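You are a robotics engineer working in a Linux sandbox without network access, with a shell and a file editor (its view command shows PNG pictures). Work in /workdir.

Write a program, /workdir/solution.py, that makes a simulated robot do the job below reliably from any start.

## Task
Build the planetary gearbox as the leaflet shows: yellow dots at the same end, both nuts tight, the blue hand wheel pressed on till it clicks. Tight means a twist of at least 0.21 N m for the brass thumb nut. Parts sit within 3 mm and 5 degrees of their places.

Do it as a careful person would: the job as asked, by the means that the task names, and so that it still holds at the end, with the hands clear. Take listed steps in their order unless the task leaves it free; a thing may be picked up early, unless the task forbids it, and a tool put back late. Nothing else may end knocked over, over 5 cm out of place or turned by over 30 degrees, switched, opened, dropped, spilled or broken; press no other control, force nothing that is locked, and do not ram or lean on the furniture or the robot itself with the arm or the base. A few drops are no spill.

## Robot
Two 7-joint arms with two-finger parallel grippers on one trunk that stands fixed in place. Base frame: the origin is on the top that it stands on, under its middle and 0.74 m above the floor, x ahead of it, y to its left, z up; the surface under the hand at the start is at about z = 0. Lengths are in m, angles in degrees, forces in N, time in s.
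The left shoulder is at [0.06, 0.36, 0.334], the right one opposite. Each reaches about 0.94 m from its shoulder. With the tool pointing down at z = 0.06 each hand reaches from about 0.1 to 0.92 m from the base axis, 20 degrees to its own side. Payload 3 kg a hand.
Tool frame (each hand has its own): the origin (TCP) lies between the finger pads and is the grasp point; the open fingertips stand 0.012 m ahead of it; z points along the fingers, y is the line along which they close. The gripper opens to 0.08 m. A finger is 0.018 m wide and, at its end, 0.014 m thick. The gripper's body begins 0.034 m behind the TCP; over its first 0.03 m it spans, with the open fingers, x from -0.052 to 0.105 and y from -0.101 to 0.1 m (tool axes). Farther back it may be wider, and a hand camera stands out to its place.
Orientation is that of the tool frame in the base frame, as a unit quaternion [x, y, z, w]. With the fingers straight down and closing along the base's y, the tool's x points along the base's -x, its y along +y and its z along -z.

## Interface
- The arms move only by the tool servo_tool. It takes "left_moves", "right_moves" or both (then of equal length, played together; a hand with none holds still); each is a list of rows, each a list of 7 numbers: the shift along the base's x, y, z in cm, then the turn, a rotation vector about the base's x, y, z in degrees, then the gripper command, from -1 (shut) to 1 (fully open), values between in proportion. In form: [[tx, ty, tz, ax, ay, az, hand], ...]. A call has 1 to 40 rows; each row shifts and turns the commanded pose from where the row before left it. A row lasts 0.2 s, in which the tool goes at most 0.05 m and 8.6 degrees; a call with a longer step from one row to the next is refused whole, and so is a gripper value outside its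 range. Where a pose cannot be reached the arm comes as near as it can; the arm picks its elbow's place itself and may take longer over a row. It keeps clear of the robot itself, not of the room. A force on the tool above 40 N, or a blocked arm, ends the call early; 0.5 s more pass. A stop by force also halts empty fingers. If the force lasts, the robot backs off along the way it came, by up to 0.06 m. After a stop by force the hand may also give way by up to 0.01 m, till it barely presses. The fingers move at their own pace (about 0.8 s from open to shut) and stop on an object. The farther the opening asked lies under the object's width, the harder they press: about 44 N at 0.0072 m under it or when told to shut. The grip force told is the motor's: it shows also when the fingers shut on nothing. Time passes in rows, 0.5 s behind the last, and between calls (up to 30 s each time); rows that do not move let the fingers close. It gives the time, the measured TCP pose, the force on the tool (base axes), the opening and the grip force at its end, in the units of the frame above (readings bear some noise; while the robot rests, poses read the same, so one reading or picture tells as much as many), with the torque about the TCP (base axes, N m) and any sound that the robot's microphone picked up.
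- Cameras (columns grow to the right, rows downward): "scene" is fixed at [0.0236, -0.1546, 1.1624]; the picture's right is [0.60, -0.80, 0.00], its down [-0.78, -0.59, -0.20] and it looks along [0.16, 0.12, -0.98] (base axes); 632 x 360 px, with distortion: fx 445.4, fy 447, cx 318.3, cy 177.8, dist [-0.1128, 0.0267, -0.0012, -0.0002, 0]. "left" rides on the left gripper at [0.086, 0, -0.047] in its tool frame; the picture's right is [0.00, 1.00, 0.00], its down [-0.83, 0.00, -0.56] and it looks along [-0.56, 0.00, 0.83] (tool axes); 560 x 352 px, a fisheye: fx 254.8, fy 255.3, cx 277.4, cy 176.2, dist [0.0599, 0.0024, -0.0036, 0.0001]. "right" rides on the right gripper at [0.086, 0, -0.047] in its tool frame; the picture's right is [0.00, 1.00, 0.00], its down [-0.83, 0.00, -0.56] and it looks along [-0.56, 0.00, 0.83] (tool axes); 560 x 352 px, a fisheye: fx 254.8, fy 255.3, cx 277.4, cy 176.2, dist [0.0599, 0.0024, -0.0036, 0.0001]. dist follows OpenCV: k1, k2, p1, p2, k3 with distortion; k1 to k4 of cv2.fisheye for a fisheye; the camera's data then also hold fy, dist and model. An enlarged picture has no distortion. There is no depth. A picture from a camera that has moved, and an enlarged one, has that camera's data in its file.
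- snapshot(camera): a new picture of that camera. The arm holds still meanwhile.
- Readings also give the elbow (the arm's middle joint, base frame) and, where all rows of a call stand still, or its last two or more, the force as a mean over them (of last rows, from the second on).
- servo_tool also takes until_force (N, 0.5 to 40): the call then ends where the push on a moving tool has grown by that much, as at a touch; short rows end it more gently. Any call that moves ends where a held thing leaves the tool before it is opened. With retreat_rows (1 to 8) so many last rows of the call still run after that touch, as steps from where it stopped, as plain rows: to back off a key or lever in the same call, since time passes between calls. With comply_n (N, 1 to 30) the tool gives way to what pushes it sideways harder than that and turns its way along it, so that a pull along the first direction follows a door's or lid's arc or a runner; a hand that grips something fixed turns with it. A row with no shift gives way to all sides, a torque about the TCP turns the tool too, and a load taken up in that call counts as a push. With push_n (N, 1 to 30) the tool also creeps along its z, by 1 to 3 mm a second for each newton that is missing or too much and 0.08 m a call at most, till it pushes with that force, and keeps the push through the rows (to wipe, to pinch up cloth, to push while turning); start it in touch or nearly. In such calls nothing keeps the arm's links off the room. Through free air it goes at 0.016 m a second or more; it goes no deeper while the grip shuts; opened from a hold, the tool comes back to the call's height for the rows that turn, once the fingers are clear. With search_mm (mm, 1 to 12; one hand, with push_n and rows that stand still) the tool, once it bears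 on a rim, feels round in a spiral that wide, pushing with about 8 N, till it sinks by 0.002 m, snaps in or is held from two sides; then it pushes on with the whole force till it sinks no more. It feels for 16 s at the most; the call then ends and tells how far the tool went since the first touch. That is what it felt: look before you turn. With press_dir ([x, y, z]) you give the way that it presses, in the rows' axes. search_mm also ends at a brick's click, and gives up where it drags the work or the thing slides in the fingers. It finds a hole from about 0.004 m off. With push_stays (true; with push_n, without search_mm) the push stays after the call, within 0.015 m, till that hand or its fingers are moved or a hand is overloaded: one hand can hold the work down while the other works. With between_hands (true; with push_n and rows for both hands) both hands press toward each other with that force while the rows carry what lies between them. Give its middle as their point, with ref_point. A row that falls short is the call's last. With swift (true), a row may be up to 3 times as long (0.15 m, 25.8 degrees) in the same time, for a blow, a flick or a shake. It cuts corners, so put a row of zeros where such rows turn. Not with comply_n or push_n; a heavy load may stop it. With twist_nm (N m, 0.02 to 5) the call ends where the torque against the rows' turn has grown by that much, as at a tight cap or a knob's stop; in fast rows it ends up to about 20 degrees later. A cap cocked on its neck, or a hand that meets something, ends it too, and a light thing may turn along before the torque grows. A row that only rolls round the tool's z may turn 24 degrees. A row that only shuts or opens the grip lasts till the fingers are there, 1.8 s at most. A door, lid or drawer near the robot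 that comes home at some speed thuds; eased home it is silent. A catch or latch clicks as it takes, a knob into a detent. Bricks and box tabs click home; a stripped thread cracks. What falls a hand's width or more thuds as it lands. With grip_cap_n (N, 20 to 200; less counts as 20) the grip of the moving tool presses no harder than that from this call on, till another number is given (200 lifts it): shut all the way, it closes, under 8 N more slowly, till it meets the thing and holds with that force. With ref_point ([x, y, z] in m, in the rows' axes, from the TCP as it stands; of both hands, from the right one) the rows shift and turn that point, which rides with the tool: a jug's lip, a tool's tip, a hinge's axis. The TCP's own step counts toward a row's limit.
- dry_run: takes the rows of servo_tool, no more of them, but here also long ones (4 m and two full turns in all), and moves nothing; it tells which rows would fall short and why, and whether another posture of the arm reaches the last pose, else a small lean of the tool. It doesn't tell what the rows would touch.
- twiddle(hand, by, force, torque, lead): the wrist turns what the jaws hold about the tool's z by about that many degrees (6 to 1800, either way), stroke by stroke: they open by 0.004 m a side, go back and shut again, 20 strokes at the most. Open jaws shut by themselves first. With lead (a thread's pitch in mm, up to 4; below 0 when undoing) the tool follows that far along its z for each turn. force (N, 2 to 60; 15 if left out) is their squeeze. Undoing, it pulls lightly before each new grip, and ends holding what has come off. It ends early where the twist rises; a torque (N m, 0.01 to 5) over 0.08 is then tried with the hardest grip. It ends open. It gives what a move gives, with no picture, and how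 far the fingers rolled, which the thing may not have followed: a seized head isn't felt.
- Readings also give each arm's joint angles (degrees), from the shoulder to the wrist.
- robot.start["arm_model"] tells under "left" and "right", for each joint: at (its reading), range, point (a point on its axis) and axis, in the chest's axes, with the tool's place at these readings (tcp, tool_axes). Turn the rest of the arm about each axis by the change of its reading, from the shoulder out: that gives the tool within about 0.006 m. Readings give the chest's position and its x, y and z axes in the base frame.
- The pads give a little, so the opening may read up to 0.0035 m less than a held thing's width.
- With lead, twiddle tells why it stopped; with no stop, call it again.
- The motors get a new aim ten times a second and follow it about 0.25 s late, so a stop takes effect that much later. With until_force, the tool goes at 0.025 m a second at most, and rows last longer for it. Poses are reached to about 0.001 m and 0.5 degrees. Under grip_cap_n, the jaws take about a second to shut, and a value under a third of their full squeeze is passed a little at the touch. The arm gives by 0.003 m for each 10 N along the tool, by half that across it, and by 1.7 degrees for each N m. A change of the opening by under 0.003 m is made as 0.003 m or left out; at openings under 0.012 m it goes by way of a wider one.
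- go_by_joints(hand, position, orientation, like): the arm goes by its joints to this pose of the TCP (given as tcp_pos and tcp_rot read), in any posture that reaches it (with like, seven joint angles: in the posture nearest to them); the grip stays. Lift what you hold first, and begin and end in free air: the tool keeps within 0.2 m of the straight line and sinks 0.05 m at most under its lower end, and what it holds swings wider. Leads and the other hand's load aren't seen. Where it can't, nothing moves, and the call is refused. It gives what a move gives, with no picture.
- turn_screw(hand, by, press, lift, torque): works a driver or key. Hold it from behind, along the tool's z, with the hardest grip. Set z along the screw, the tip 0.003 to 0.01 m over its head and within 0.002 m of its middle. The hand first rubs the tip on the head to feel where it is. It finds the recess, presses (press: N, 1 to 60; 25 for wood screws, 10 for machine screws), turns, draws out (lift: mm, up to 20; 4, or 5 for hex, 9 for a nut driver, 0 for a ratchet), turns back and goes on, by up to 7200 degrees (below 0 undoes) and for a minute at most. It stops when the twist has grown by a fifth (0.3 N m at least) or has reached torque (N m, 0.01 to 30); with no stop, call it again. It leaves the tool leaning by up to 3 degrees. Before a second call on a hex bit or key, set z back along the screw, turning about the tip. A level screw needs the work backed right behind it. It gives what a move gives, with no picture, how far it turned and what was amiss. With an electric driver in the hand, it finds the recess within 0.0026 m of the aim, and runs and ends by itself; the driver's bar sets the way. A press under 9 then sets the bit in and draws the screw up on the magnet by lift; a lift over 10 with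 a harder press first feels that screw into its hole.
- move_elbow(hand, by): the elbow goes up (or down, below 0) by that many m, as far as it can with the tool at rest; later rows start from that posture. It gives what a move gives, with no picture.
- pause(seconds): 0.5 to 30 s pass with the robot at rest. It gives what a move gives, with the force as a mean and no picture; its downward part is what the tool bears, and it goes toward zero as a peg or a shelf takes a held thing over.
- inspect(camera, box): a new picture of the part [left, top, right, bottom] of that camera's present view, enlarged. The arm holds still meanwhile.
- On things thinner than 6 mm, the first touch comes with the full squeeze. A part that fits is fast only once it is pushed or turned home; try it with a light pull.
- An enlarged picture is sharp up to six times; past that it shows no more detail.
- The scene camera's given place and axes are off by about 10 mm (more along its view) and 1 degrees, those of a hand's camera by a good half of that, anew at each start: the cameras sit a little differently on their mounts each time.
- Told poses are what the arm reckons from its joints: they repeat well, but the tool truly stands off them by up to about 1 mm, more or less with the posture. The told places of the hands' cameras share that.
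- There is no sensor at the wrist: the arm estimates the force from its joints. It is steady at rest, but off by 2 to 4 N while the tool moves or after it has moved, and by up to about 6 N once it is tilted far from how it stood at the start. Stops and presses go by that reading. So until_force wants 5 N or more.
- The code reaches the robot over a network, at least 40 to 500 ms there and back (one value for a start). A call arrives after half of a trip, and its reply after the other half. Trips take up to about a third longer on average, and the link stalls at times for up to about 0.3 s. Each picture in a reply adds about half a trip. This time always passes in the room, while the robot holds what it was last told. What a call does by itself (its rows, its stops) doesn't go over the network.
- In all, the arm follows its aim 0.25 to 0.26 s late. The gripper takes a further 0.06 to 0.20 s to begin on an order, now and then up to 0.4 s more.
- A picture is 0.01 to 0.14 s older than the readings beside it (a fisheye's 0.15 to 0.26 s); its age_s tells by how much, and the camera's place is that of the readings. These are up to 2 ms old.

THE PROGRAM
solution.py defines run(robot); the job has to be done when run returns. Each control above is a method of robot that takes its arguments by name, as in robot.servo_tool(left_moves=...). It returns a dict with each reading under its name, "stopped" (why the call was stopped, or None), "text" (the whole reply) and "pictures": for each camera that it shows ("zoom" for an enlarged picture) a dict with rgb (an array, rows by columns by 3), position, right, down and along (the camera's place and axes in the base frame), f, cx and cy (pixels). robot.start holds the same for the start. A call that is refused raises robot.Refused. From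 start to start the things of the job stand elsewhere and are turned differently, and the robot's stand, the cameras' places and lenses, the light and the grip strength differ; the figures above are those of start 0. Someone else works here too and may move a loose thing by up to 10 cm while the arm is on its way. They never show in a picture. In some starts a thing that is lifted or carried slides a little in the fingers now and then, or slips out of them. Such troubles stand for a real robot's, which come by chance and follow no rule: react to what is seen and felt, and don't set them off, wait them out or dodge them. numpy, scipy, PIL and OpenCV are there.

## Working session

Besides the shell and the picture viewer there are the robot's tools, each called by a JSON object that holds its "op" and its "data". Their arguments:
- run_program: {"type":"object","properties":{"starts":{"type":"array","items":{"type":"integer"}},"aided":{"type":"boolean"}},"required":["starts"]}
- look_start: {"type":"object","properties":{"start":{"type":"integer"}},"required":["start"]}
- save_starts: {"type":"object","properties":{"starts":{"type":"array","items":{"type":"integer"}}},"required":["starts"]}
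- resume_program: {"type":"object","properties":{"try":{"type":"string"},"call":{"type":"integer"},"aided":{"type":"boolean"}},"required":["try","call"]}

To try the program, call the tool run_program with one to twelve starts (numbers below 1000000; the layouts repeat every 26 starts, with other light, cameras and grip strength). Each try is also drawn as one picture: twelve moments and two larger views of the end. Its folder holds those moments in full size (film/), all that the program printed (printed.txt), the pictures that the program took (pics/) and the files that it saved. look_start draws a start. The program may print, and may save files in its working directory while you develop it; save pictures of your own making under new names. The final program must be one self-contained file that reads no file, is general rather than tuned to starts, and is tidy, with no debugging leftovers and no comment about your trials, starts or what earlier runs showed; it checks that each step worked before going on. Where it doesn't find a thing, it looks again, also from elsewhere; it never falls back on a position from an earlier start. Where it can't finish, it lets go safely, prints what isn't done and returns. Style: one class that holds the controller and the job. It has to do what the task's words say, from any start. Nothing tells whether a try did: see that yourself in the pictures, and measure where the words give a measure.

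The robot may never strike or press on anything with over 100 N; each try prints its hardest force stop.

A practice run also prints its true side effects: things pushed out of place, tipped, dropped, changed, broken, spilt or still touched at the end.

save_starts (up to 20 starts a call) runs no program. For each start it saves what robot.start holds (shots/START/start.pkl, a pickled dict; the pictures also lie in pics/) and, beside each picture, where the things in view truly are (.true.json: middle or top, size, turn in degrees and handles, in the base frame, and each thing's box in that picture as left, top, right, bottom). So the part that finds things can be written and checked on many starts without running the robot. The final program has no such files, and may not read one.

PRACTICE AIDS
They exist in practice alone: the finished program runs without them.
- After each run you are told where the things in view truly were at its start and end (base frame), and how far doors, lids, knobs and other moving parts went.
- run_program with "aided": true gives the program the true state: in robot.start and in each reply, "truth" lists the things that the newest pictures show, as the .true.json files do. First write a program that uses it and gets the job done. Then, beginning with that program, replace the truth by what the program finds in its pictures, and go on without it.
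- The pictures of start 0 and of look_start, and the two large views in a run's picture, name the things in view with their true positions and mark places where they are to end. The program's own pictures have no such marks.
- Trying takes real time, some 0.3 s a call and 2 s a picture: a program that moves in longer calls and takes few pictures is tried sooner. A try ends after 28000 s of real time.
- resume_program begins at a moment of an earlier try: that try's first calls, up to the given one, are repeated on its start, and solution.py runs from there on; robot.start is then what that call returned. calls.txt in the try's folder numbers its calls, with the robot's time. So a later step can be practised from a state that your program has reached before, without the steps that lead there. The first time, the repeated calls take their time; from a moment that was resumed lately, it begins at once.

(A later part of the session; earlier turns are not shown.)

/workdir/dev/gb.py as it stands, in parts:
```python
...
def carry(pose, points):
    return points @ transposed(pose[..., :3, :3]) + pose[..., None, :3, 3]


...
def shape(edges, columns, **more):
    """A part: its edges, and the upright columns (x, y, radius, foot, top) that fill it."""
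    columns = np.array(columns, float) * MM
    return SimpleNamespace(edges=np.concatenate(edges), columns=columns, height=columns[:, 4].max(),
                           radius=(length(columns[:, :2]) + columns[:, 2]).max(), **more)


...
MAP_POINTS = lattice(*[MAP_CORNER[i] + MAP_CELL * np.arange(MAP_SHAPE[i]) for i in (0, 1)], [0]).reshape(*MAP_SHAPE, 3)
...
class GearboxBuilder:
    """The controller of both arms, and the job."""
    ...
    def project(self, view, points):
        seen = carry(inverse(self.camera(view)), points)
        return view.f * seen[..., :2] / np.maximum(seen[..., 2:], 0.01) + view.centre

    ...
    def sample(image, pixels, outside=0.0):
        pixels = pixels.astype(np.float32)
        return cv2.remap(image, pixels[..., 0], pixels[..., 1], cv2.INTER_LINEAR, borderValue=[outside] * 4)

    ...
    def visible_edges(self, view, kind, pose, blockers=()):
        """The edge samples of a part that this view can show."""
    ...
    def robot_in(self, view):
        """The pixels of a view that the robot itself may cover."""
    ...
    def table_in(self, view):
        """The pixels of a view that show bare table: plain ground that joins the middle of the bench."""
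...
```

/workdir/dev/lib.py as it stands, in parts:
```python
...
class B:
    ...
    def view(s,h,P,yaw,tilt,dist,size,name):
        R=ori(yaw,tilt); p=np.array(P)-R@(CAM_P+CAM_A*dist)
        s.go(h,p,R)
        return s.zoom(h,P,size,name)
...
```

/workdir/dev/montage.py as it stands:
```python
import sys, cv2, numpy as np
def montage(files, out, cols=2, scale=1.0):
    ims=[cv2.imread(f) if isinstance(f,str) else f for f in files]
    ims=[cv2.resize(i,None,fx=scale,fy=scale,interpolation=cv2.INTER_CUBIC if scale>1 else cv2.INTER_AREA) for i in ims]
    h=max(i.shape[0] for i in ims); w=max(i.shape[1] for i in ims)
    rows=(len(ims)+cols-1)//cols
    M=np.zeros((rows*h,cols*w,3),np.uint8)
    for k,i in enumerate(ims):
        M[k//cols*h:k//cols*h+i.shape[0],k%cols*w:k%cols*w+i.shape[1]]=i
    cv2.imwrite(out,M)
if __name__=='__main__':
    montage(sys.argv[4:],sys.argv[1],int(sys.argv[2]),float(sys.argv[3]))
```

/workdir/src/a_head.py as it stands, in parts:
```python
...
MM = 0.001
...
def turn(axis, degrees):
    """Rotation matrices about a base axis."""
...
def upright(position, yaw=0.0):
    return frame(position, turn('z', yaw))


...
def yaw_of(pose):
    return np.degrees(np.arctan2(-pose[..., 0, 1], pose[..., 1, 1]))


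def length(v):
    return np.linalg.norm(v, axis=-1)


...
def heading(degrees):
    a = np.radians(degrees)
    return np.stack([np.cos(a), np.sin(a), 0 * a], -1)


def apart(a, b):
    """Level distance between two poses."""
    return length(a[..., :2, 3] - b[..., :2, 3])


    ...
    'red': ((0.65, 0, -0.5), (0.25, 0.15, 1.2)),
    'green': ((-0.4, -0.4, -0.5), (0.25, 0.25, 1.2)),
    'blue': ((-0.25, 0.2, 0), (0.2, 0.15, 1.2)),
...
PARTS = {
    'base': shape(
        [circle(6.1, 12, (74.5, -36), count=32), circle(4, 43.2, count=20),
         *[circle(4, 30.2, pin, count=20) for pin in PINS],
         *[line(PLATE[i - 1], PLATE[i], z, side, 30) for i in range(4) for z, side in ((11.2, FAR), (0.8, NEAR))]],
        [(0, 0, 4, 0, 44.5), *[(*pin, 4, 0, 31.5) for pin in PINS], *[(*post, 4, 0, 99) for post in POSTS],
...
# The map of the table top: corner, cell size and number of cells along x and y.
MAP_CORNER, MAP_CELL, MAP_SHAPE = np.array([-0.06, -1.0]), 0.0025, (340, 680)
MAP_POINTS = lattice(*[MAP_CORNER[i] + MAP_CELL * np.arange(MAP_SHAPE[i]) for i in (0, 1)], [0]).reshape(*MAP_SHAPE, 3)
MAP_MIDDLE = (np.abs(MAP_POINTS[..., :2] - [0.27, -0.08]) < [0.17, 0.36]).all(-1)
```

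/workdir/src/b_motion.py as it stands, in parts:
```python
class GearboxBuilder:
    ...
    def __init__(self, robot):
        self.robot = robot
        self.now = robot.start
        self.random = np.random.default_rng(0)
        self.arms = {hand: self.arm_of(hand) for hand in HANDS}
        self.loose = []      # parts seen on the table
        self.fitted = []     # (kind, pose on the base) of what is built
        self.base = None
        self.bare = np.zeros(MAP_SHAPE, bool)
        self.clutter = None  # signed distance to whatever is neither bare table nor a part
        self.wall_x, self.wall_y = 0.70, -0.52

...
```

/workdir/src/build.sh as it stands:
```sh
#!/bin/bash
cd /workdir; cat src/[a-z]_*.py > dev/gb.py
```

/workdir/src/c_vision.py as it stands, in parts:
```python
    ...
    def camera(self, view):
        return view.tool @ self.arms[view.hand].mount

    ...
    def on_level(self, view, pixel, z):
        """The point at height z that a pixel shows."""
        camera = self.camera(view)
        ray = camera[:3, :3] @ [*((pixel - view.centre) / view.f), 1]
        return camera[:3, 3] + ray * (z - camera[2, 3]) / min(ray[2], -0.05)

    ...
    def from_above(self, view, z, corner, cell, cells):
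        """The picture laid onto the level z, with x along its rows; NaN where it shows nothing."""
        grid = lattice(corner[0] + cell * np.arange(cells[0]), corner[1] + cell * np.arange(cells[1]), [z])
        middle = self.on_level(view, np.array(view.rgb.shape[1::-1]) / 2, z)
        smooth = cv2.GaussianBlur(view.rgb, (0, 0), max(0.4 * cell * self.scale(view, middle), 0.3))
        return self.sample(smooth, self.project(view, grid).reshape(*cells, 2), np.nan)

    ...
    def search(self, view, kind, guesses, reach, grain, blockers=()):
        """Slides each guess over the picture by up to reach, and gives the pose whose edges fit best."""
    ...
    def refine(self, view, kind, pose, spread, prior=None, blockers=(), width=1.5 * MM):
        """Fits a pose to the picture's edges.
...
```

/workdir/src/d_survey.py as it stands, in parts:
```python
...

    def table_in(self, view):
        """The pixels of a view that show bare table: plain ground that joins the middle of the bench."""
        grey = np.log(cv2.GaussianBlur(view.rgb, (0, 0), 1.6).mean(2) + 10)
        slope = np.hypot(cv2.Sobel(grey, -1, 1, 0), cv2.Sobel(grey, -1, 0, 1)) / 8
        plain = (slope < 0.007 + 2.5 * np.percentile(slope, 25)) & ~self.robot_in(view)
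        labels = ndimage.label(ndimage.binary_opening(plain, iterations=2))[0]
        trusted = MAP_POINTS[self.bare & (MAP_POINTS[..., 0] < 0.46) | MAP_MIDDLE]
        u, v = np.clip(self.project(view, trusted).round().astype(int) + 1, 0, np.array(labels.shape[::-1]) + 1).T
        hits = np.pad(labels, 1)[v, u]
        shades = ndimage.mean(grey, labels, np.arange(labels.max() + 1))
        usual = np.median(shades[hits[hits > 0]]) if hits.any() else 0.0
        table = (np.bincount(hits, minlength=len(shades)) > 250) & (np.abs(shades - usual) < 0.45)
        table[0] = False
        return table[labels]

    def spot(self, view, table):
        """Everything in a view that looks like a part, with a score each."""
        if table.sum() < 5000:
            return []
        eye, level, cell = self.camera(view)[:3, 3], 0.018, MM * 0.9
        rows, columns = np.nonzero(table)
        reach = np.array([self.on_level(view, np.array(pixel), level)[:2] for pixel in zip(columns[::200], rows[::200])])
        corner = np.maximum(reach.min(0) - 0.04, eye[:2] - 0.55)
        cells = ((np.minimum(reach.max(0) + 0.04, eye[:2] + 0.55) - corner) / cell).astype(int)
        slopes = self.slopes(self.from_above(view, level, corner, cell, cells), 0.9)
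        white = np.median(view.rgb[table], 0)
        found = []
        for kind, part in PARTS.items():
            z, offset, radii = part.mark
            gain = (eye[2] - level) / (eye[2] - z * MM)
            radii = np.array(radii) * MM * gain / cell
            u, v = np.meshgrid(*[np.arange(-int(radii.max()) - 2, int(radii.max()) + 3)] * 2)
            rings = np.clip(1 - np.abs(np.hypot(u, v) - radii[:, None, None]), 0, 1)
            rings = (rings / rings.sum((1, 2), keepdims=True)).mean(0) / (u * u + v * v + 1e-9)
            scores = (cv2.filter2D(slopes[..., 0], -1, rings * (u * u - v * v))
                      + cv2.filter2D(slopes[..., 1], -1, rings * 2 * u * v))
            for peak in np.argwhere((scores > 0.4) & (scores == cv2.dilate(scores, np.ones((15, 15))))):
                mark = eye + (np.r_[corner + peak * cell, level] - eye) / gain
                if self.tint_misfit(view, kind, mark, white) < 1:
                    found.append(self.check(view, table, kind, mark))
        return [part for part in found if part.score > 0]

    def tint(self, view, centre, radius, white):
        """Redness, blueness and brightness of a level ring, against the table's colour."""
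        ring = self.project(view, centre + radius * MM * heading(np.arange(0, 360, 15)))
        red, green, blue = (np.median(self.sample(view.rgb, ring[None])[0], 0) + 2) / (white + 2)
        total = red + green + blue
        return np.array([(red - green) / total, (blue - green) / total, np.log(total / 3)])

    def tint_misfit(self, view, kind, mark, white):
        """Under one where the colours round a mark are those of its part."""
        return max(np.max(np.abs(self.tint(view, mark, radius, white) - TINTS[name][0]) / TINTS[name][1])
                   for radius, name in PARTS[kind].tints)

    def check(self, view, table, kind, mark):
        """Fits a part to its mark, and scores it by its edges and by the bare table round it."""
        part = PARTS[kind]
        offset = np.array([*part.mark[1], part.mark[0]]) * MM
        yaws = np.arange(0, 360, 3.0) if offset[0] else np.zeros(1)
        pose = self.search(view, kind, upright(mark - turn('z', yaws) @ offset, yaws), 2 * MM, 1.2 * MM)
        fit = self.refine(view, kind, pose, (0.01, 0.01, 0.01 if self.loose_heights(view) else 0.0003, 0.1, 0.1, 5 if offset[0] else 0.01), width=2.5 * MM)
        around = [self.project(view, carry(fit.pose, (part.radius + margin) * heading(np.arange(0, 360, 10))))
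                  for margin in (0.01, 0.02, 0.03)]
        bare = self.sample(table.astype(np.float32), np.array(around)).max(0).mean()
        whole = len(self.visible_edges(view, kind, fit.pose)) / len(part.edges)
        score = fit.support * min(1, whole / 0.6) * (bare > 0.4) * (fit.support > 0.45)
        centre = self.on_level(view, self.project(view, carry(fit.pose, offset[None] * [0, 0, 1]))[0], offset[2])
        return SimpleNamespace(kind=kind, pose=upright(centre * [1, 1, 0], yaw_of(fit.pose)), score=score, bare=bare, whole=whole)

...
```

View /workdir/runs/012_start39/film.png

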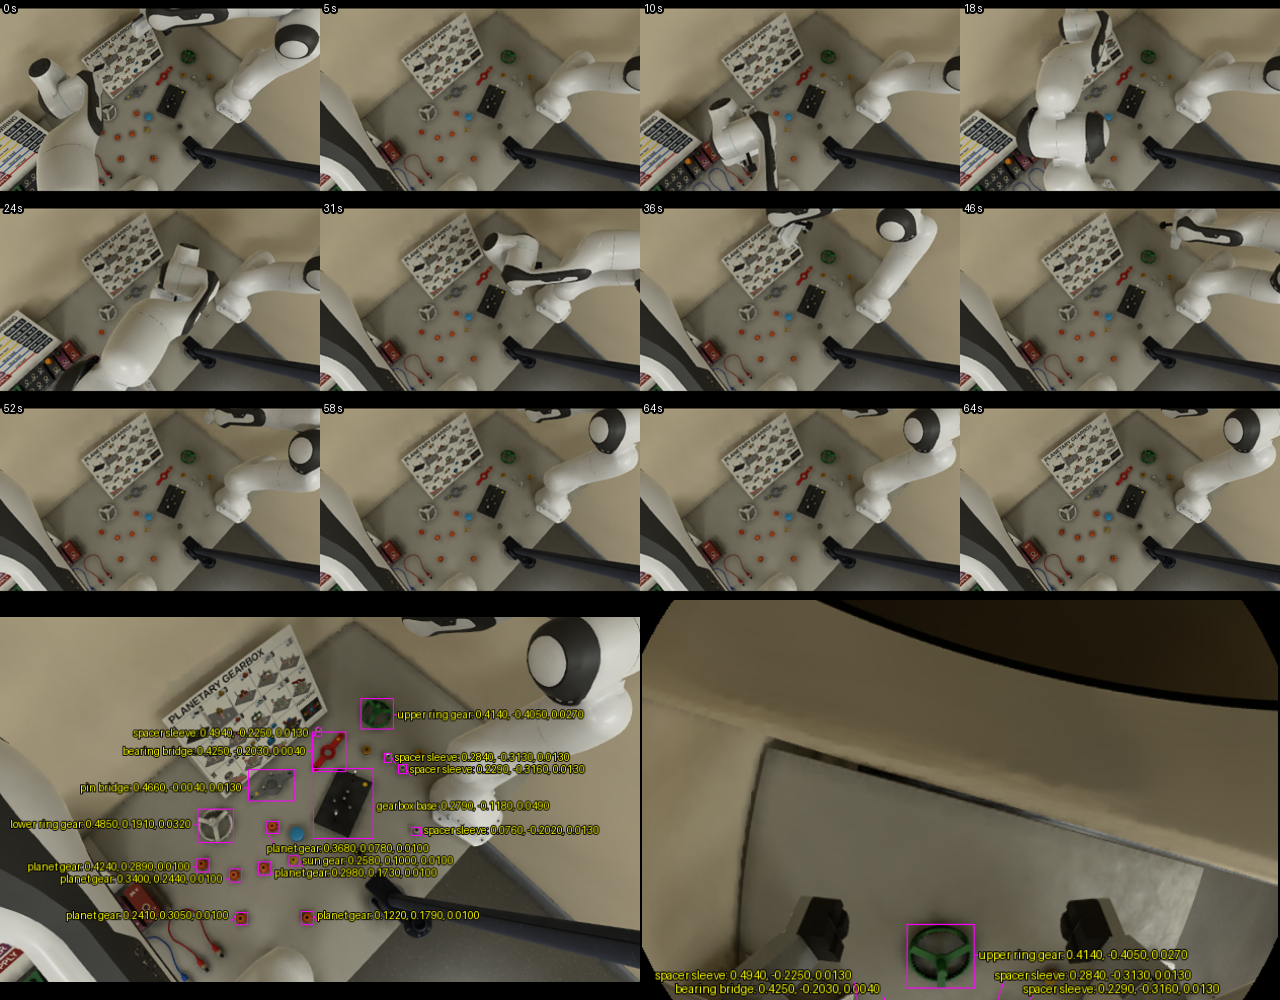

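View /workdir/dev/m.png

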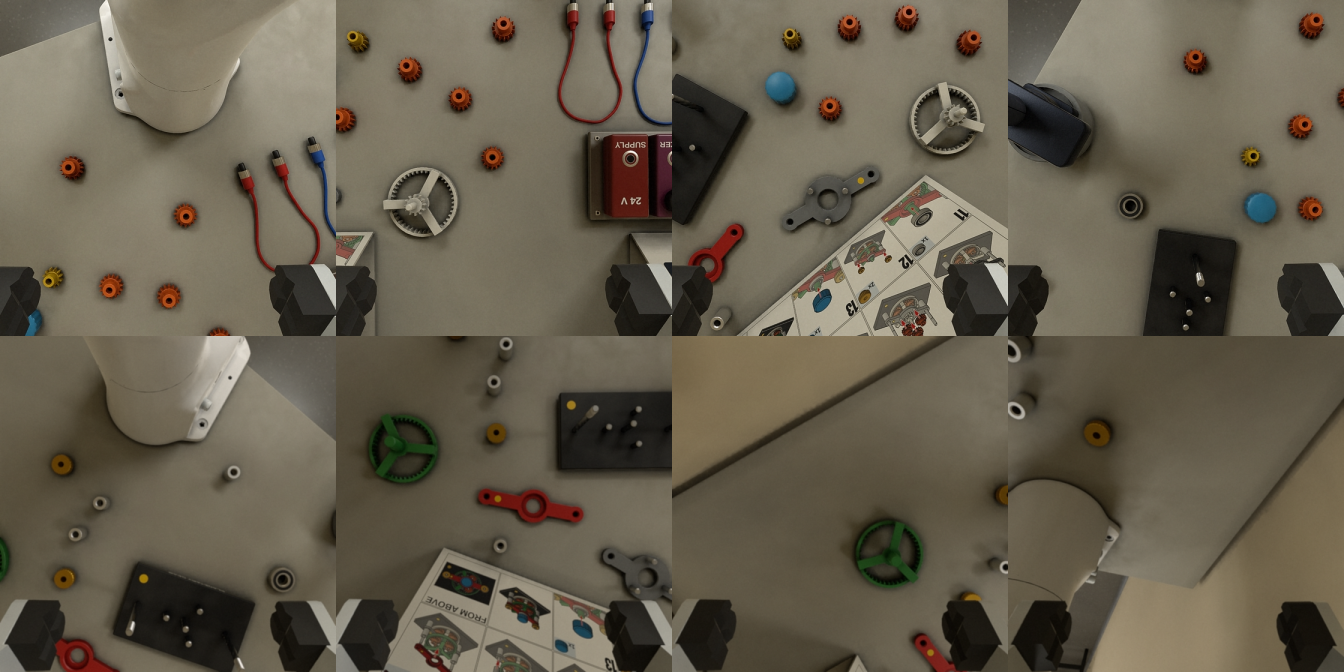

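```bash
cd /workdir; cat > dev/off.py <<'E'
import sys,pickle,time,copy,json,glob; sys.path.insert(0,'/workdir/dev')
from gb import *
from montage import montage
def load(path):
    start,views=pickle.load(open(path,'rb'))[:2]
    for v in views: v.rgb=v.rgb.astype(np.float32)
    return GearboxBuilder(SimpleNamespace(start=start)),views
def bgr(v): return np.ascontiguousarray(np.clip(v.rgb,0,255).astype(np.uint8)[...,::-1])
def draw(b,v,im,kind,pose,col=(0,255,0),k=1,blockers=()):
    for p in b.project(v,carry(pose,b.visible_edges(v,kind,pose,blockers)[:,:3])):
        p=((p+.5)*k-.5).round().astype(int)
        if 0<=p[0]<im.shape[1] and 0<=p[1]<im.shape[0]: im[p[1],p[0]]=col
E
cat > dev/t1.py <<'E'
from off import *
b,views=load('runs/012_start39/survey.pkl'); ims=[]
for v in views:
    t=b.table_in(v); b.bare|=b.sample(t.astype(np.float32),b.project(v,MAP_POINTS))>.5
    im=bgr(v); im[t,0]+=70; im[b.robot_in(v),2]=200; ims.append(im)
    print(MAP_POINTS[0,b.bare[60:200].sum(0)>15,1].min())
montage(ims,'dev/m.png',4,0.6)
E
OMP_NUM_THREADS=1 python3 dev/t1.py
```

```text
0.04499999999999993
0.04499999999999993
-0.14500000000000002
-0.245
-0.5700000000000001
-0.5700000000000001
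-0.625
-0.845
```

View /workdir/dev/m.png

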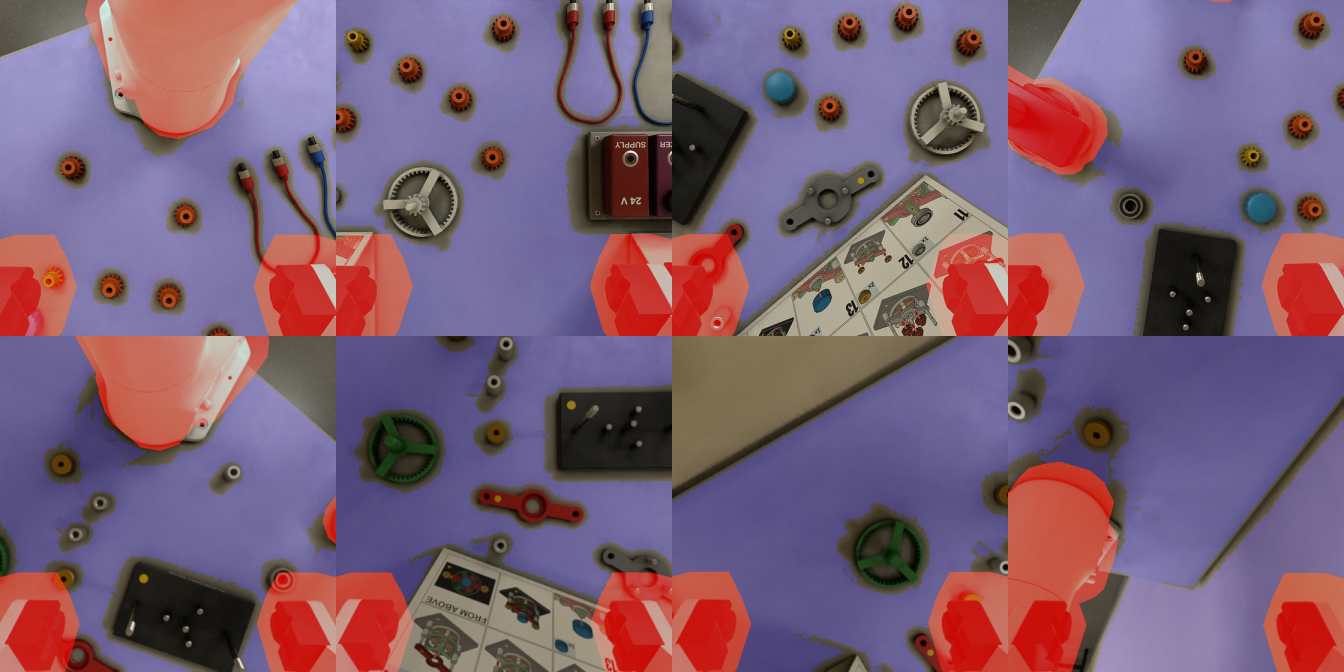

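```bash
cd /workdir; python3 - <<'E'
s=open('/workdir/src/a_head.py').read()
s=s.replace("np.array([-0.06, -1.0]), 0.0025, (340, 680)","np.array([0.0, -1.0]), 0.0025, (296, 680)")
s=s.replace("MAP_MIDDLE = (np.abs(MAP_POINTS[..., :2] - [0.27, -0.08]) < [0.17, 0.36]).all(-1)","MAP_X, MAP_Y = MAP_POINTS[..., 0], MAP_POINTS[..., 1]\nMAP_MIDDLE = (np.abs(MAP_X - 0.27) < 0.17) & (np.abs(MAP_Y + 0.08) < 0.36)")
open('/workdir/src/a_head.py','w').write(s)
s=open('/workdir/src/b_motion.py').read()
s=s.replace("        self.bare = np.zeros(MAP_SHAPE, bool)\n","        self.seen, self.bare = np.zeros((2, *MAP_SHAPE), bool)\n")
open('/workdir/src/b_motion.py','w').write(s)
s=open('/workdir/src/d_survey.py').read()
a=s.index("    def table_in"); b=s.index("    def tint(")
s=s[:a]+'''    def table_in(self, view):
        """The cells of the map that a view shows, and those of them that are bare table."""
        grey = np.log(cv2.GaussianBlur(view.rgb, (0, 0), 1.6).mean(2) + 10)
        red, _, blue = cv2.split(np.log(cv2.GaussianBlur(view.rgb, (0, 0), 2.5) + 6))
        plain = np.ones(grey.shape, bool)
        for channel, limit in ((grey, 0.007), (red - blue, 0.004)):
            slope = np.hypot(cv2.Sobel(channel, -1, 1, 0), cv2.Sobel(channel, -1, 0, 1)) / 8
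            plain &= slope < limit + 2.5 * np.percentile(slope, 25)
        layers = np.dstack([~self.robot_in(view), ndimage.binary_erosion(plain), grey]).astype(np.float32)
        seen, plain, grey = cv2.split(self.sample(layers, self.project(view, MAP_POINTS)))
        seen = (seen > 0.9) & (length(MAP_POINTS[..., :2] - self.camera(view)[:2, 3]) < 0.55)
        labels, count = ndimage.label(ndimage.binary_opening(seen & (plain > 0.9)))
        trusted = labels[(self.bare & (MAP_X < 0.46) | MAP_MIDDLE) & (labels > 0)]
        if not len(trusted):
            return seen, labels < 0
        shades = ndimage.mean(grey, labels, np.arange(count + 1))
        table = (np.bincount(trusted, minlength=count + 1) > 250) & (np.abs(shades - np.median(shades[trusted])) < 0.45)
        return seen, table[labels]

    def map_table(self, view):
        """Adds a view to the map, and sets the side wall where the bare table is last seen."""
        seen, bare = self.table_in(view)
        self.seen |= seen
        self.bare |= bare
        front = MAP_X[:, 0] < 0.5
        shown, open_ = self.seen[front].sum(0), ndimage.binary_erosion(self.bare[front], np.ones((1, 7))).sum(0)
        ends = (MAP_Y[0] < -0.5) & ((shown < 40) | (open_ < 0.25 * shown))
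        self.wall_y = min(MAP_Y[0, ends].max(), -0.52)
        return bare

    def spot(self, view, bare):
        """Everything in a view that looks like a part, with a score each."""
        if bare.sum() < 1000:
            return []
        eye, level, cell = self.camera(view)[:3, 3], 0.018, 0.9 * MM
        table = MAP_POINTS[bare]
        corner = table[:, :2].min(0) - 0.02
        cells = ((table[:, :2].max(0) + 0.02 - corner) / cell).astype(int)
        slopes = self.slopes(self.from_above(view, level, corner, cell, cells), 0.9)
        white = np.median(self.sample(view.rgb, self.project(view, table[None, ::17]))[0], 0)
        found = []
        for kind, part in PARTS.items():
            z, offset, radii = part.mark
            gain = (eye[2] - level) / (eye[2] - z * MM)
            radii = np.array(radii) * MM * gain / cell
            u, v = np.meshgrid(*[np.arange(-int(radii.max()) - 2, int(radii.max()) + 3)] * 2)
            rings = np.clip(1 - np.abs(np.hypot(u, v) - radii[:, None, None]), 0, 1)
            rings = (rings / rings.sum((1, 2), keepdims=True)).mean(0) / (u * u + v * v + 1e-9)
            scores = (cv2.filter2D(slopes[..., 0], -1, rings * (u * u - v * v))
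                      + cv2.filter2D(slopes[..., 1], -1, rings * 2 * u * v))
            for peak in np.argwhere((scores > 0.4) & (scores == cv2.dilate(scores, np.ones((15, 15))))):
                mark = eye + (np.r_[corner + peak * cell, level] - eye) / gain
                if self.tint_misfit(view, kind, mark, white) < 1:
                    found.append(self.check(view, bare, kind, mark))
                    found[-1].peak = scores[tuple(peak)]; found[-1].tints = [self.tint(view, mark, r, white) for r, n in part.tints]
        return [part for part in found if part.score > 0]

'''+s[b:]
a=s.index("    def check")
s=s[:a]+'''    def check(self, view, bare, kind, mark):
        """Fits a part to its mark, and scores it by its edges and by the bare table round it."""
        part = PARTS[kind]
        offset = np.array([*part.mark[1], part.mark[0]]) * MM
        yaws = np.arange(0, 360, 3.0) if offset[0] else np.zeros(1)
        pose = self.search(view, kind, upright(mark - turn('z', yaws) @ offset, yaws), 2 * MM, 1.2 * MM)
        height = 0.0003 if self.arms[view.hand].calibrated else 0.01
        fit = self.refine(view, kind, pose, (0.01, 0.01, height, 0.1, 0.1, 5 if offset[0] else 0.01), width=2.5 * MM)
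        centre = self.on_level(view, self.project(view, carry(fit.pose, offset[None] * [0, 0, 1]))[0], offset[2])
        around = centre + (part.radius + np.array([0.01, 0.02, 0.03]))[:, None, None] * heading(np.arange(0, 360, 10))
        free = self.sample(bare.astype(np.float32), (around[..., 1::-1] - MAP_CORNER[::-1]) / MAP_CELL).max(0).mean()
        whole = len(self.visible_edges(view, kind, fit.pose)) / len(part.edges)
        score = fit.support * min(1, whole / 0.6) * (free > 0.4) * (fit.support > 0.45)
        return SimpleNamespace(kind=kind, pose=upright(centre * [1, 1, 0], yaw_of(fit.pose)), score=score, free=free, whole=whole)
'''
open('/workdir/src/d_survey.py','w').write(s)
E
bash src/build.sh
cat > dev/t1.py <<'E'
from off import *
import sys
for s in sys.argv[1:]:
    b,views=load(f'runs/012_start{s}/survey.pkl'); ims=[]
    t0=time.time()
    for v in views:
        t=b.map_table(v); im=bgr(v)
        F=b.spot(v,t); F.sort(key=lambda p:-p.score); done=[]
        for p in F:
            top=not any(apart(p.pose,q.pose)<0.012 for q in done); done.append(p)
            c=b.project(v,p.pose[None,:3,3])[0].astype(int)
            n=sum(apart(p.pose,q.pose)<0.012 for q in done)
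            cv2.putText(im,f'{p.kind.split()[0][:4]} {p.score*100:.0f}/{p.peak*100:.0f}',(c[0]-40,c[1]+14+15*n),0,.55,(0,255,0) if top else (255,255,0),1,cv2.LINE_AA)
            if top: draw(b,v,im,p.kind,p.pose)
        ims.append(im)
    print(s,b.wall_y,time.time()-t0)
montage(ims,'dev/m.png',4,0.8)
E
OMP_NUM_THREADS=1 python3 dev/t1.py 39 0
```

```text
39 -0.62 23.42079257965088
0 -0.7424999999999999 23.439507007598877
```

View /workdir/dev/m.png

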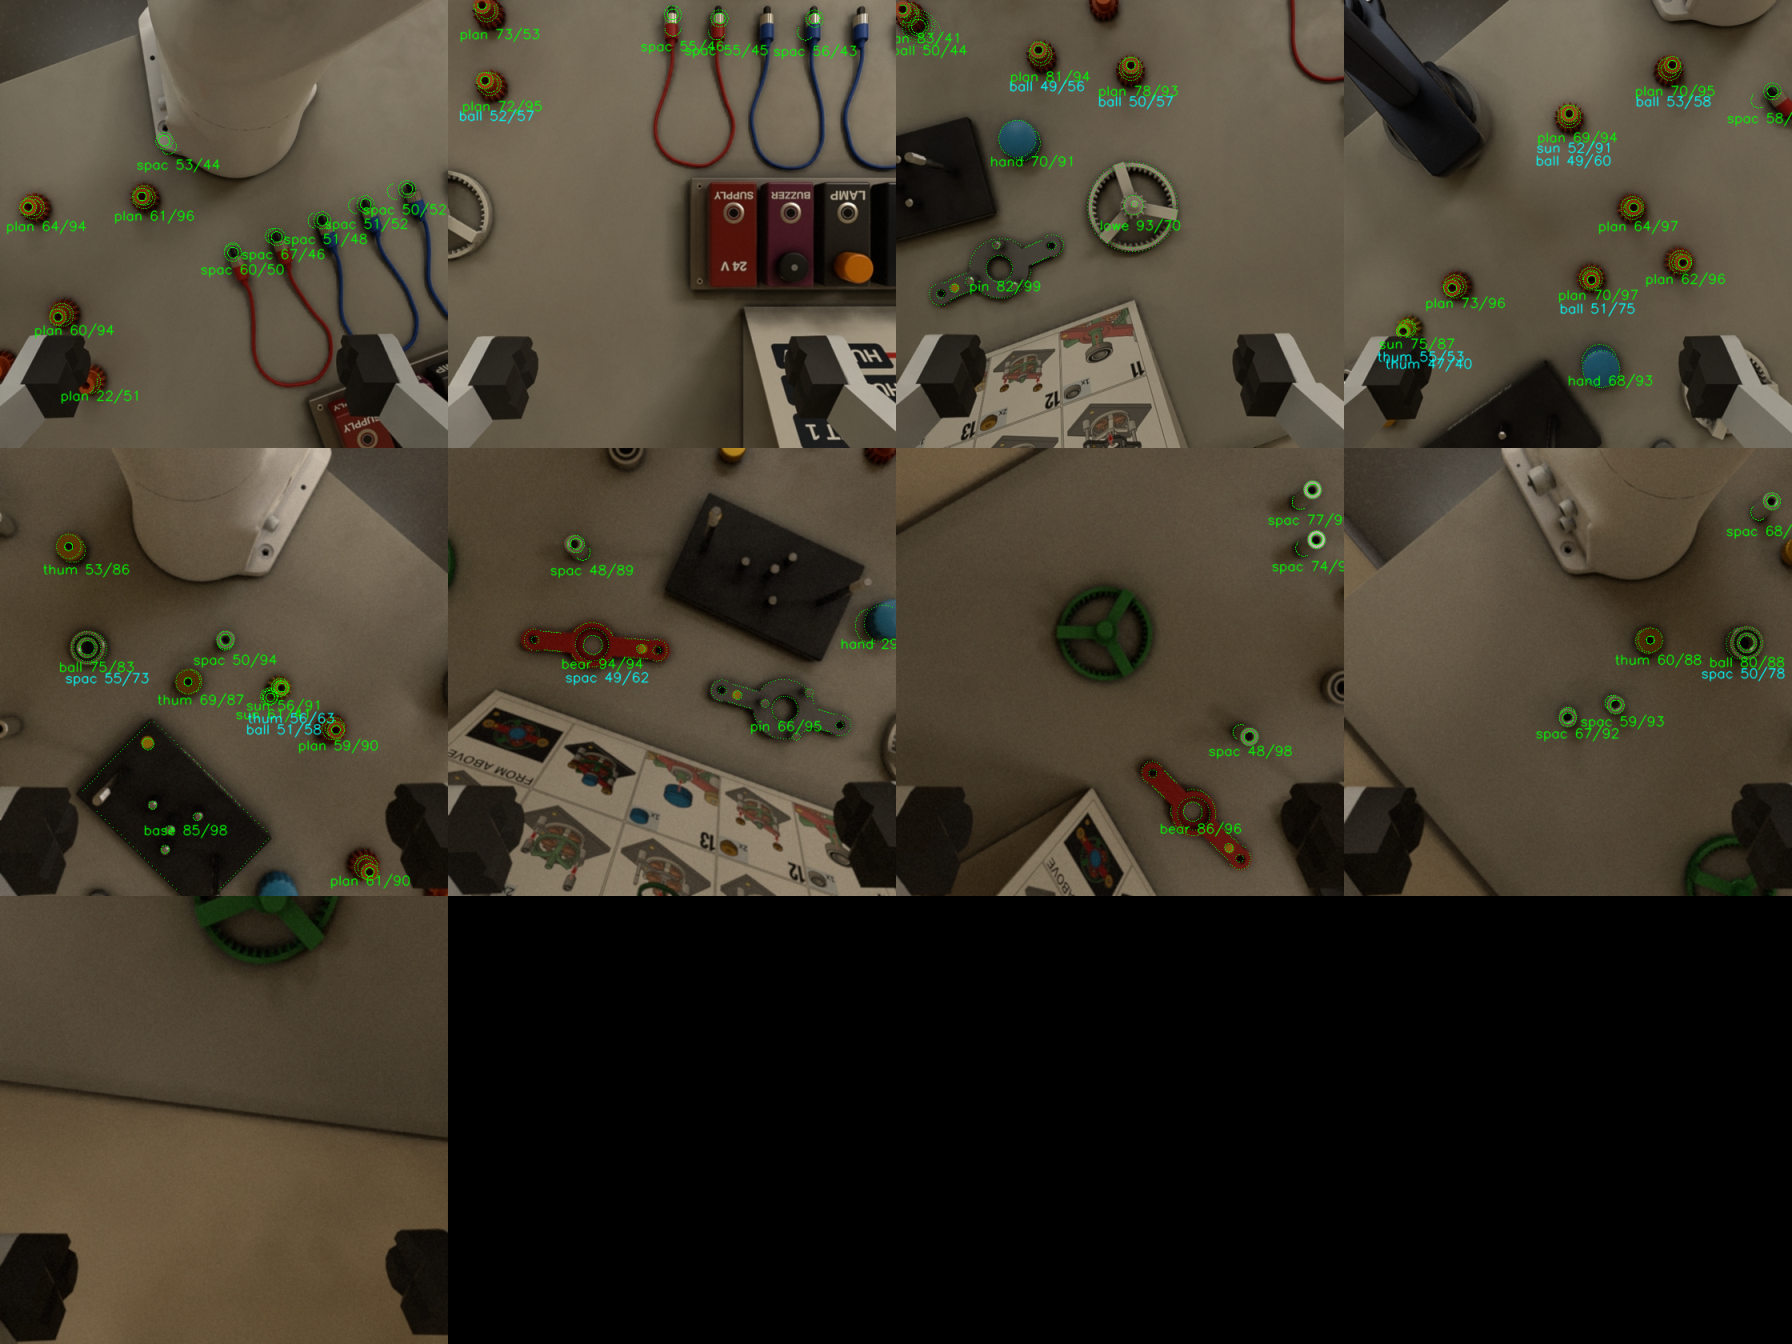

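```bash
cd /workdir; python3 - <<'E'
s=open('/workdir/src/d_survey.py').read()
s=s.replace("""            for peak in np.argwhere((scores > 0.4) & (scores == cv2.dilate(scores, np.ones((15, 15))))):
                mark = eye + (np.r_[corner + peak * cell, level] - eye) / gain
                if self.tint_misfit(view, kind, mark, white) < 1:
                    found.append(self.check(view, bare, kind, mark))
                    found[-1].peak = scores[tuple(peak)]; found[-1].tints = [self.tint(view, mark, r, white) for r, n in part.tints]
        return [part for part in found if part.score > 0]
""","""            for peak in np.argwhere((scores > 0.55) & (scores == cv2.dilate(scores, np.ones((15, 15))))):
                mark = eye + (np.r_[corner + peak * cell, level] - eye) / gain
                if self.tint_misfit(view, kind, mark, white) > 1:
                    continue
                pose, score = upright(mark * [1, 1, 0]), scores[tuple(peak)]
                if offset[0]:
                    pose, score = self.swing_round_dot(view, kind, mark)
                if score > 0.55 and self.bare_share(bare, pose, part.radius) > 0.4:
                    found.append(SimpleNamespace(kind=kind, pose=pose, score=score, tints=[self.tint(view, mark, r, white) for r, n in part.tints]))
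        return found
""")
a=s.index("    def check")
s=s[:a]+'''    def swing_round_dot(self, view, kind, dot):
        """The pose of the base or of a bridge whose yellow dot is known, and how well its edges fit."""
        z, offset, _ = PARTS[kind].mark
        yaws = np.arange(0, 360, 3.0)
        pose = self.search(view, kind, upright(dot - turn('z', yaws) @ [*offset, z] * MM, yaws), 2 * MM, 1.2 * MM)
        fit = self.refine(view, kind, pose, (0.01, 0.01, 0.01, 0.1, 0.1, 5), width=2.5 * MM)
        centre = self.on_level(view, self.project(view, carry(fit.pose, np.array([[0, 0, z * MM]])))[0], z * MM)
        shown = len(self.visible_edges(view, kind, fit.pose)) / len(PARTS[kind].edges)
        return upright(centre * [1, 1, 0], yaw_of(fit.pose)), (fit.support + 0.15) * min(1, shown / 0.5)

    def bare_share(self, bare, pose, radius):
        """On what share of its sides a thing has bare table next to it."""
        around = pose[:3, 3] + (radius + np.array([0.01, 0.02, 0.03]))[:, None, None] * heading(np.arange(0, 360, 10))
        return self.sample(bare.astype(np.float32), (around[..., 1::-1] - MAP_CORNER[::-1]) / MAP_CELL).max(0).mean()
'''
open('/workdir/src/d_survey.py','w').write(s)
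s=open('/workdir/src/a_head.py').read()
s=s.replace("'green': ((-0.4, -0.4, -0.5), (0.25, 0.25, 1.2))","'green': ((-0.5, -0.5, -0.8), (0.35, 0.35, 1.5))")
open('/workdir/src/a_head.py','w').write(s)
E
bash src/build.sh
cat >> dev/off.py <<'E'
def truth(s):
    out=[]
    for f in glob.glob(f'/workdir/shots/{s%26}/pics/*.true.json'):
        J=json.load(open(f)); J=J['things'] if isinstance(J,dict) else J
        for t in J:
            k=t['name'].replace('gearbox base','base'); p=t.get('middle')
            if p and not any(k==a and np.hypot(p[0]-q[0],p[1]-q[1])<.002 for a,q,_ in out): out.append((k,np.array(p),t))
    return out
E
head -c 500 shots/0/pics/000_scene.true.json
cat > dev/t1.py <<'E'
from off import *
import sys,collections
R=collections.defaultdict(list)
for s in sys.argv[1:]:
    b,views=load(f'runs/012_start{s}/survey.pkl'); T=truth(int(s))
    t0=time.time()
    for v in views:
        t=b.map_table(v)
        F=b.spot(v,t); F.sort(key=lambda p:-p.score); done=[]
        for p in F:
            top=not any(apart(p.pose,q.pose)<0.012 for q in done); done.append(p)
            ok=any(k==p.kind and length(q[:2]-p.pose[:2,3])<.025 for k,q,_ in T)
            if p.kind in('ball bearing','thumb nut','hand wheel') and not ok: ok=top and p.score>.8 and not any(length(q[:2]-p.pose[:2,3])<.025 for k,q,_ in T)
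            R[p.kind,bool(ok)].append(np.r_[p.score,top,np.ravel(p.tints)])
    print(s,b.wall_y,time.time()-t0)
np.set_printoptions(precision=2,suppress=True,linewidth=200)
for k in sorted(R):
    a=np.array(R[k]); print(k,len(a),'\n   lo',a.min(0),'\n   md',np.median(a,0),'\n   hi',a.max(0), np.sort(a[a[:,1]>0,0])[-4:] if not k[1] else np.sort(a[:,0])[:4])
E
OMP_NUM_THREADS=1 python3 dev/t1.py 0 29 34 35 39 43 44
```

```text
{"time_s": 0.0, "things": [{"name": "gearbox base", "centre": [0.322, -0.176, 0.049], "size": [0.18, 0.11, 0.098], "yaw": -95.0, "tilt": 0, "foot_top_z": [0.0, 0.099], "box": [359, 137, 438, 213]}, {"name": "sun gear", "centre": [0.148, -0.177, 0.01], "size": [0.027, 0.027, 0.019], "yaw": -163.0, "tilt": 0, "foot_top_z": [0.0, 0.019], "box": [354, 223, 364, 233]}, {"name": "planet gear", "centre": [0.146, -0.106, 0.01], "size": [0.033, 0.033, 0.019], "yaw": 93.0, "tilt": 0, "foot_top_z": [0.0, 00 -0.7424999999999999 10.647236347198486
29 -0.625 11.458410501480103
34 -0.8200000000000001 13.68925666809082
35 -0.5325 12.662030458450317
39 -0.62 13.816777229309082
43 -0.635 11.186089038848877
44 -0.8225 11.097132921218872
('ball bearing', False) 91 
   lo [ 0.55  0.   -0.02 -0.14 -0.87] 
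   md [ 0.61  0.    0.02 -0.01 -0.33] 
   hi [0.75 1.   0.1  0.03 0.1 ] [0.63 0.73]
('ball bearing', True) 11 
   lo [ 0.83  1.   -0.01 -0.04 -0.34] 
   md [ 0.92  1.    0.01 -0.02 -0.14] 
   hi [0.98 1.   0.02 0.03 0.66] [0.83 0.88 0.9  0.91]
('base', False) 15 
   lo [ 0.55  1.    0.07 -0.41 -0.43 -0.01 -0.03 -1.57] 
   md [ 1.    1.    0.1  -0.38 -0.17  0.01  0.   -1.32] 
   hi [ 1.15  1.    0.11 -0.19  0.15  0.15  0.04 -0.77] [1.07 1.08 1.12 1.15]
('bearing bridge', False) 13 
   lo [ 0.93  1.    0.07 -0.4  -0.32  0.42 -0.05 -0.91] 
   md [ 1.07  1.    0.1  -0.38 -0.13  0.57 -0.03 -0.72] 
   hi [ 1.11  1.    0.12 -0.32  0.12  0.62  0.   -0.34] [1.09 1.09 1.1  1.11]
('hand wheel', False) 3 
   lo [ 0.55  1.   -0.24  0.19 -0.22] 
   md [ 0.57  1.   -0.23  0.19 -0.17] 
   hi [ 0.62  1.   -0.22  0.19 -0.08] [0.55 0.57 0.62]
('hand wheel', True) 12 
   lo [ 0.87  1.   -0.23  0.15 -0.26] 
   md [ 0.91  1.   -0.22  0.18 -0.18] 
   hi [ 0.93  1.   -0.17  0.19 -0.04] [0.87 0.89 0.89 0.9 ]
('lower ring gear', False) 16 
   lo [ 0.55  0.   -0.01 -0.03 -0.33] 
   md [ 0.62  1.   -0.    0.01 -0.12] 
   hi [0.77 1.   0.06 0.04 0.32] [0.75 0.75 0.75 0.77]
('pin bridge', False) 10 
   lo [ 0.58  1.    0.05 -0.39 -0.74 -0.02 -0.02 -0.67] 
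   md [ 0.96  1.    0.09 -0.38 -0.13 -0.01  0.02 -0.36] 
   hi [ 1.06  1.    0.1  -0.19  0.06 -0.    0.04 -0.17] [0.99 0.99 1.01 1.06]
('planet gear', False) 145 
   lo [ 0.56  1.    0.2  -0.21 -0.94] 
   md [ 0.94  1.    0.35 -0.15 -0.34] 
   hi [ 0.98  1.    0.62 -0.    0.03] [0.97 0.97 0.98 0.98]
('spacer sleeve', False) 118 
   lo [ 0.56  0.   -0.03 -0.1  -1.26] 
   md [ 0.89  1.   -0.    0.01  0.06] 
   hi [0.99 1.   0.04 0.07 1.  ] [0.99 0.99 0.99 0.99]
('sun gear', False) 50 
   lo [ 0.55  0.    0.05 -0.34 -0.72] 
   md [ 0.89  0.5   0.1  -0.3  -0.22] 
   hi [ 0.98  1.    0.3  -0.15  0.07] [0.97 0.97 0.98 0.98]
('thumb nut', False) 17 
   lo [ 0.59  0.    0.05 -0.35 -0.86] 
   md [ 0.67  0.    0.1  -0.29 -0.48] 
   hi [ 0.75  0.    0.3  -0.15 -0.28] []
('thumb nut', True) 26 
   lo [ 0.85  1.    0.09 -0.35 -0.72] 
   md [ 0.94  1.    0.17 -0.34 -0.53] 
   hi [ 0.98  1.    0.19 -0.3   0.07] [0.85 0.86 0.86 0.86]
('upper ring gear', False) 5 
   lo [ 0.57  1.   -0.28 -0.27 -0.83] 
   md [ 0.67  1.   -0.28 -0.26 -0.68] 
   hi [ 0.75  1.   -0.27 -0.24 -0.65] [0.61 0.67 0.72 0.75]
```

```bash
cd /workdir; sed -i "s/t.get('middle')/t.get('centre')/" dev/off.py
sed -i "s/'green': ((-0.5, -0.5, -0.8), (0.35, 0.35, 1.5))/'green': ((-0.3, -0.28, -0.7), (0.2, 0.2, 1.2))/" src/a_head.py; bash src/build.sh
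OMP_NUM_THREADS=1 python3 dev/t1.py 0 29 34 35 39 43 44 | grep -v md; python3 - <<'E'
import sys; sys.path.insert(0,'/workdir/dev')
from off import *
import collections
S=collections.defaultdict(set)
for s in range(26):
    for k,q,t in truth(s): S[k].add(tuple(t['size']))
print(dict(S))
E
```

```text
0 -0.7424999999999999 11.853363990783691
29 -0.625 8.21694278717041
34 -0.8200000000000001 12.85187578201294
35 -0.5325 11.941680192947388
39 -0.62 10.82577109336853
43 -0.635 13.423304557800293
44 -0.8225 9.562180280685425
('ball bearing', False) 91 
   lo [ 0.55  0.   -0.02 -0.14 -0.87] 
   hi [0.75 1.   0.1  0.03 0.1 ] [0.63 0.73]
('ball bearing', True) 11 
   lo [ 0.83  1.   -0.01 -0.04 -0.34] 
   hi [0.98 1.   0.02 0.03 0.66] [0.83 0.88 0.9  0.91]
('base', False) 3 
   lo [ 0.55  1.    0.09 -0.2  -0.43  0.01 -0.02 -1.57] 
   hi [ 0.65  1.    0.11 -0.19 -0.38  0.15  0.02 -1.29] [0.55 0.64 0.65]
('base', True) 12 
   lo [ 0.72  1.    0.07 -0.41 -0.26 -0.01 -0.03 -1.54] 
   hi [ 1.15  1.    0.11 -0.24  0.15  0.02  0.04 -0.77] [0.72 0.83 0.89 0.97]
('bearing bridge', True) 13 
   lo [ 0.93  1.    0.07 -0.4  -0.32  0.42 -0.05 -0.91] 
   hi [ 1.11  1.    0.12 -0.32  0.12  0.62  0.   -0.34] [0.93 1.   1.01 1.05]
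('hand wheel', False) 3 
   lo [ 0.55  1.   -0.24  0.19 -0.22] 
   hi [ 0.62  1.   -0.22  0.19 -0.08] [0.55 0.57 0.62]
('hand wheel', True) 12 
   lo [ 0.87  1.   -0.23  0.15 -0.26] 
   hi [ 0.93  1.   -0.17  0.19 -0.04] [0.87 0.89 0.89 0.9 ]
('lower ring gear', False) 6 
   lo [ 0.55  1.   -0.   -0.   -0.26] 
   hi [ 0.68  1.    0.06  0.04 -0.1 ] [0.59 0.65 0.67 0.68]
('lower ring gear', True) 10 
   lo [ 0.55  0.   -0.01 -0.03 -0.33] 
   hi [0.77 1.   0.   0.01 0.32] [0.55 0.59 0.59 0.59]
('pin bridge', False) 1 
   lo [ 0.58  1.    0.05 -0.19 -0.74 -0.01 -0.02 -0.67] 
   hi [ 0.58  1.    0.05 -0.19 -0.74 -0.01 -0.02 -0.67] [0.58]
('pin bridge', True) 9 
   lo [ 0.81  1.    0.08 -0.39 -0.2  -0.02  0.01 -0.45] 
   hi [ 1.06  1.    0.1  -0.34  0.06 -0.    0.04 -0.17] [0.81 0.86 0.96 0.96]
('planet gear', False) 42 
   lo [ 0.56  1.    0.42 -0.1  -0.94] 
   hi [ 0.77  1.    0.62 -0.   -0.35] [0.76 0.77 0.77 0.77]
('planet gear', True) 103 
   lo [ 0.58  1.    0.2  -0.21 -0.58] 
   hi [ 0.98  1.    0.42 -0.06  0.03] [0.58 0.64 0.88 0.9 ]
('spacer sleeve', False) 54 
   lo [ 0.56  0.   -0.02 -0.1  -1.26] 
   hi [0.89 1.   0.04 0.04 0.37] [0.73 0.74 0.82 0.82]
('spacer sleeve', True) 64 
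   lo [ 0.65  1.   -0.03 -0.02 -0.02] 
   hi [0.99 1.   0.01 0.07 1.  ] [0.65 0.83 0.87 0.88]
('sun gear', False) 35 
   lo [ 0.55  0.    0.05 -0.33 -0.72] 
   hi [ 0.98  1.    0.3  -0.15  0.07] [0.97 0.97 0.98 0.98]
('sun gear', True) 15 
   lo [ 0.87  1.    0.07 -0.34 -0.29] 
   hi [ 0.97  1.    0.1  -0.21  0.02] [0.87 0.91 0.92 0.94]
('thumb nut', False) 17 
   lo [ 0.59  0.    0.05 -0.35 -0.86] 
   hi [ 0.75  0.    0.3  -0.15 -0.28] []
('thumb nut', True) 26 
   lo [ 0.85  1.    0.09 -0.35 -0.72] 
   hi [ 0.98  1.    0.19 -0.3   0.07] [0.85 0.86 0.86 0.86]
('upper ring gear', True) 9 
   lo [ 0.56  0.   -0.28 -0.27 -0.98] 
   hi [ 0.75  1.   -0.11 -0.1  -0.65] [0.56 0.57 0.57 0.61]
{'base': {(0.18, 0.11, 0.098)}, 'sun gear': {(0.027, 0.027, 0.019)}, 'planet gear': {(0.033, 0.033, 0.019)}, 'lower ring gear': {(0.096, 0.097, 0.064)}, 'upper ring gear': {(0.096, 0.097, 0.053)}, 'pin bridge': {(0.155, 0.063, 0.026)}, 'bearing bridge': {(0.155, 0.047, 0.008)}, 'spacer sleeve': {(0.018, 0.017, 0.025)}, 'ball bearing': {(0.035, 0.034, 0.011)}, 'brass thumb nut': {(0.028, 0.028, 0.015)}}
```

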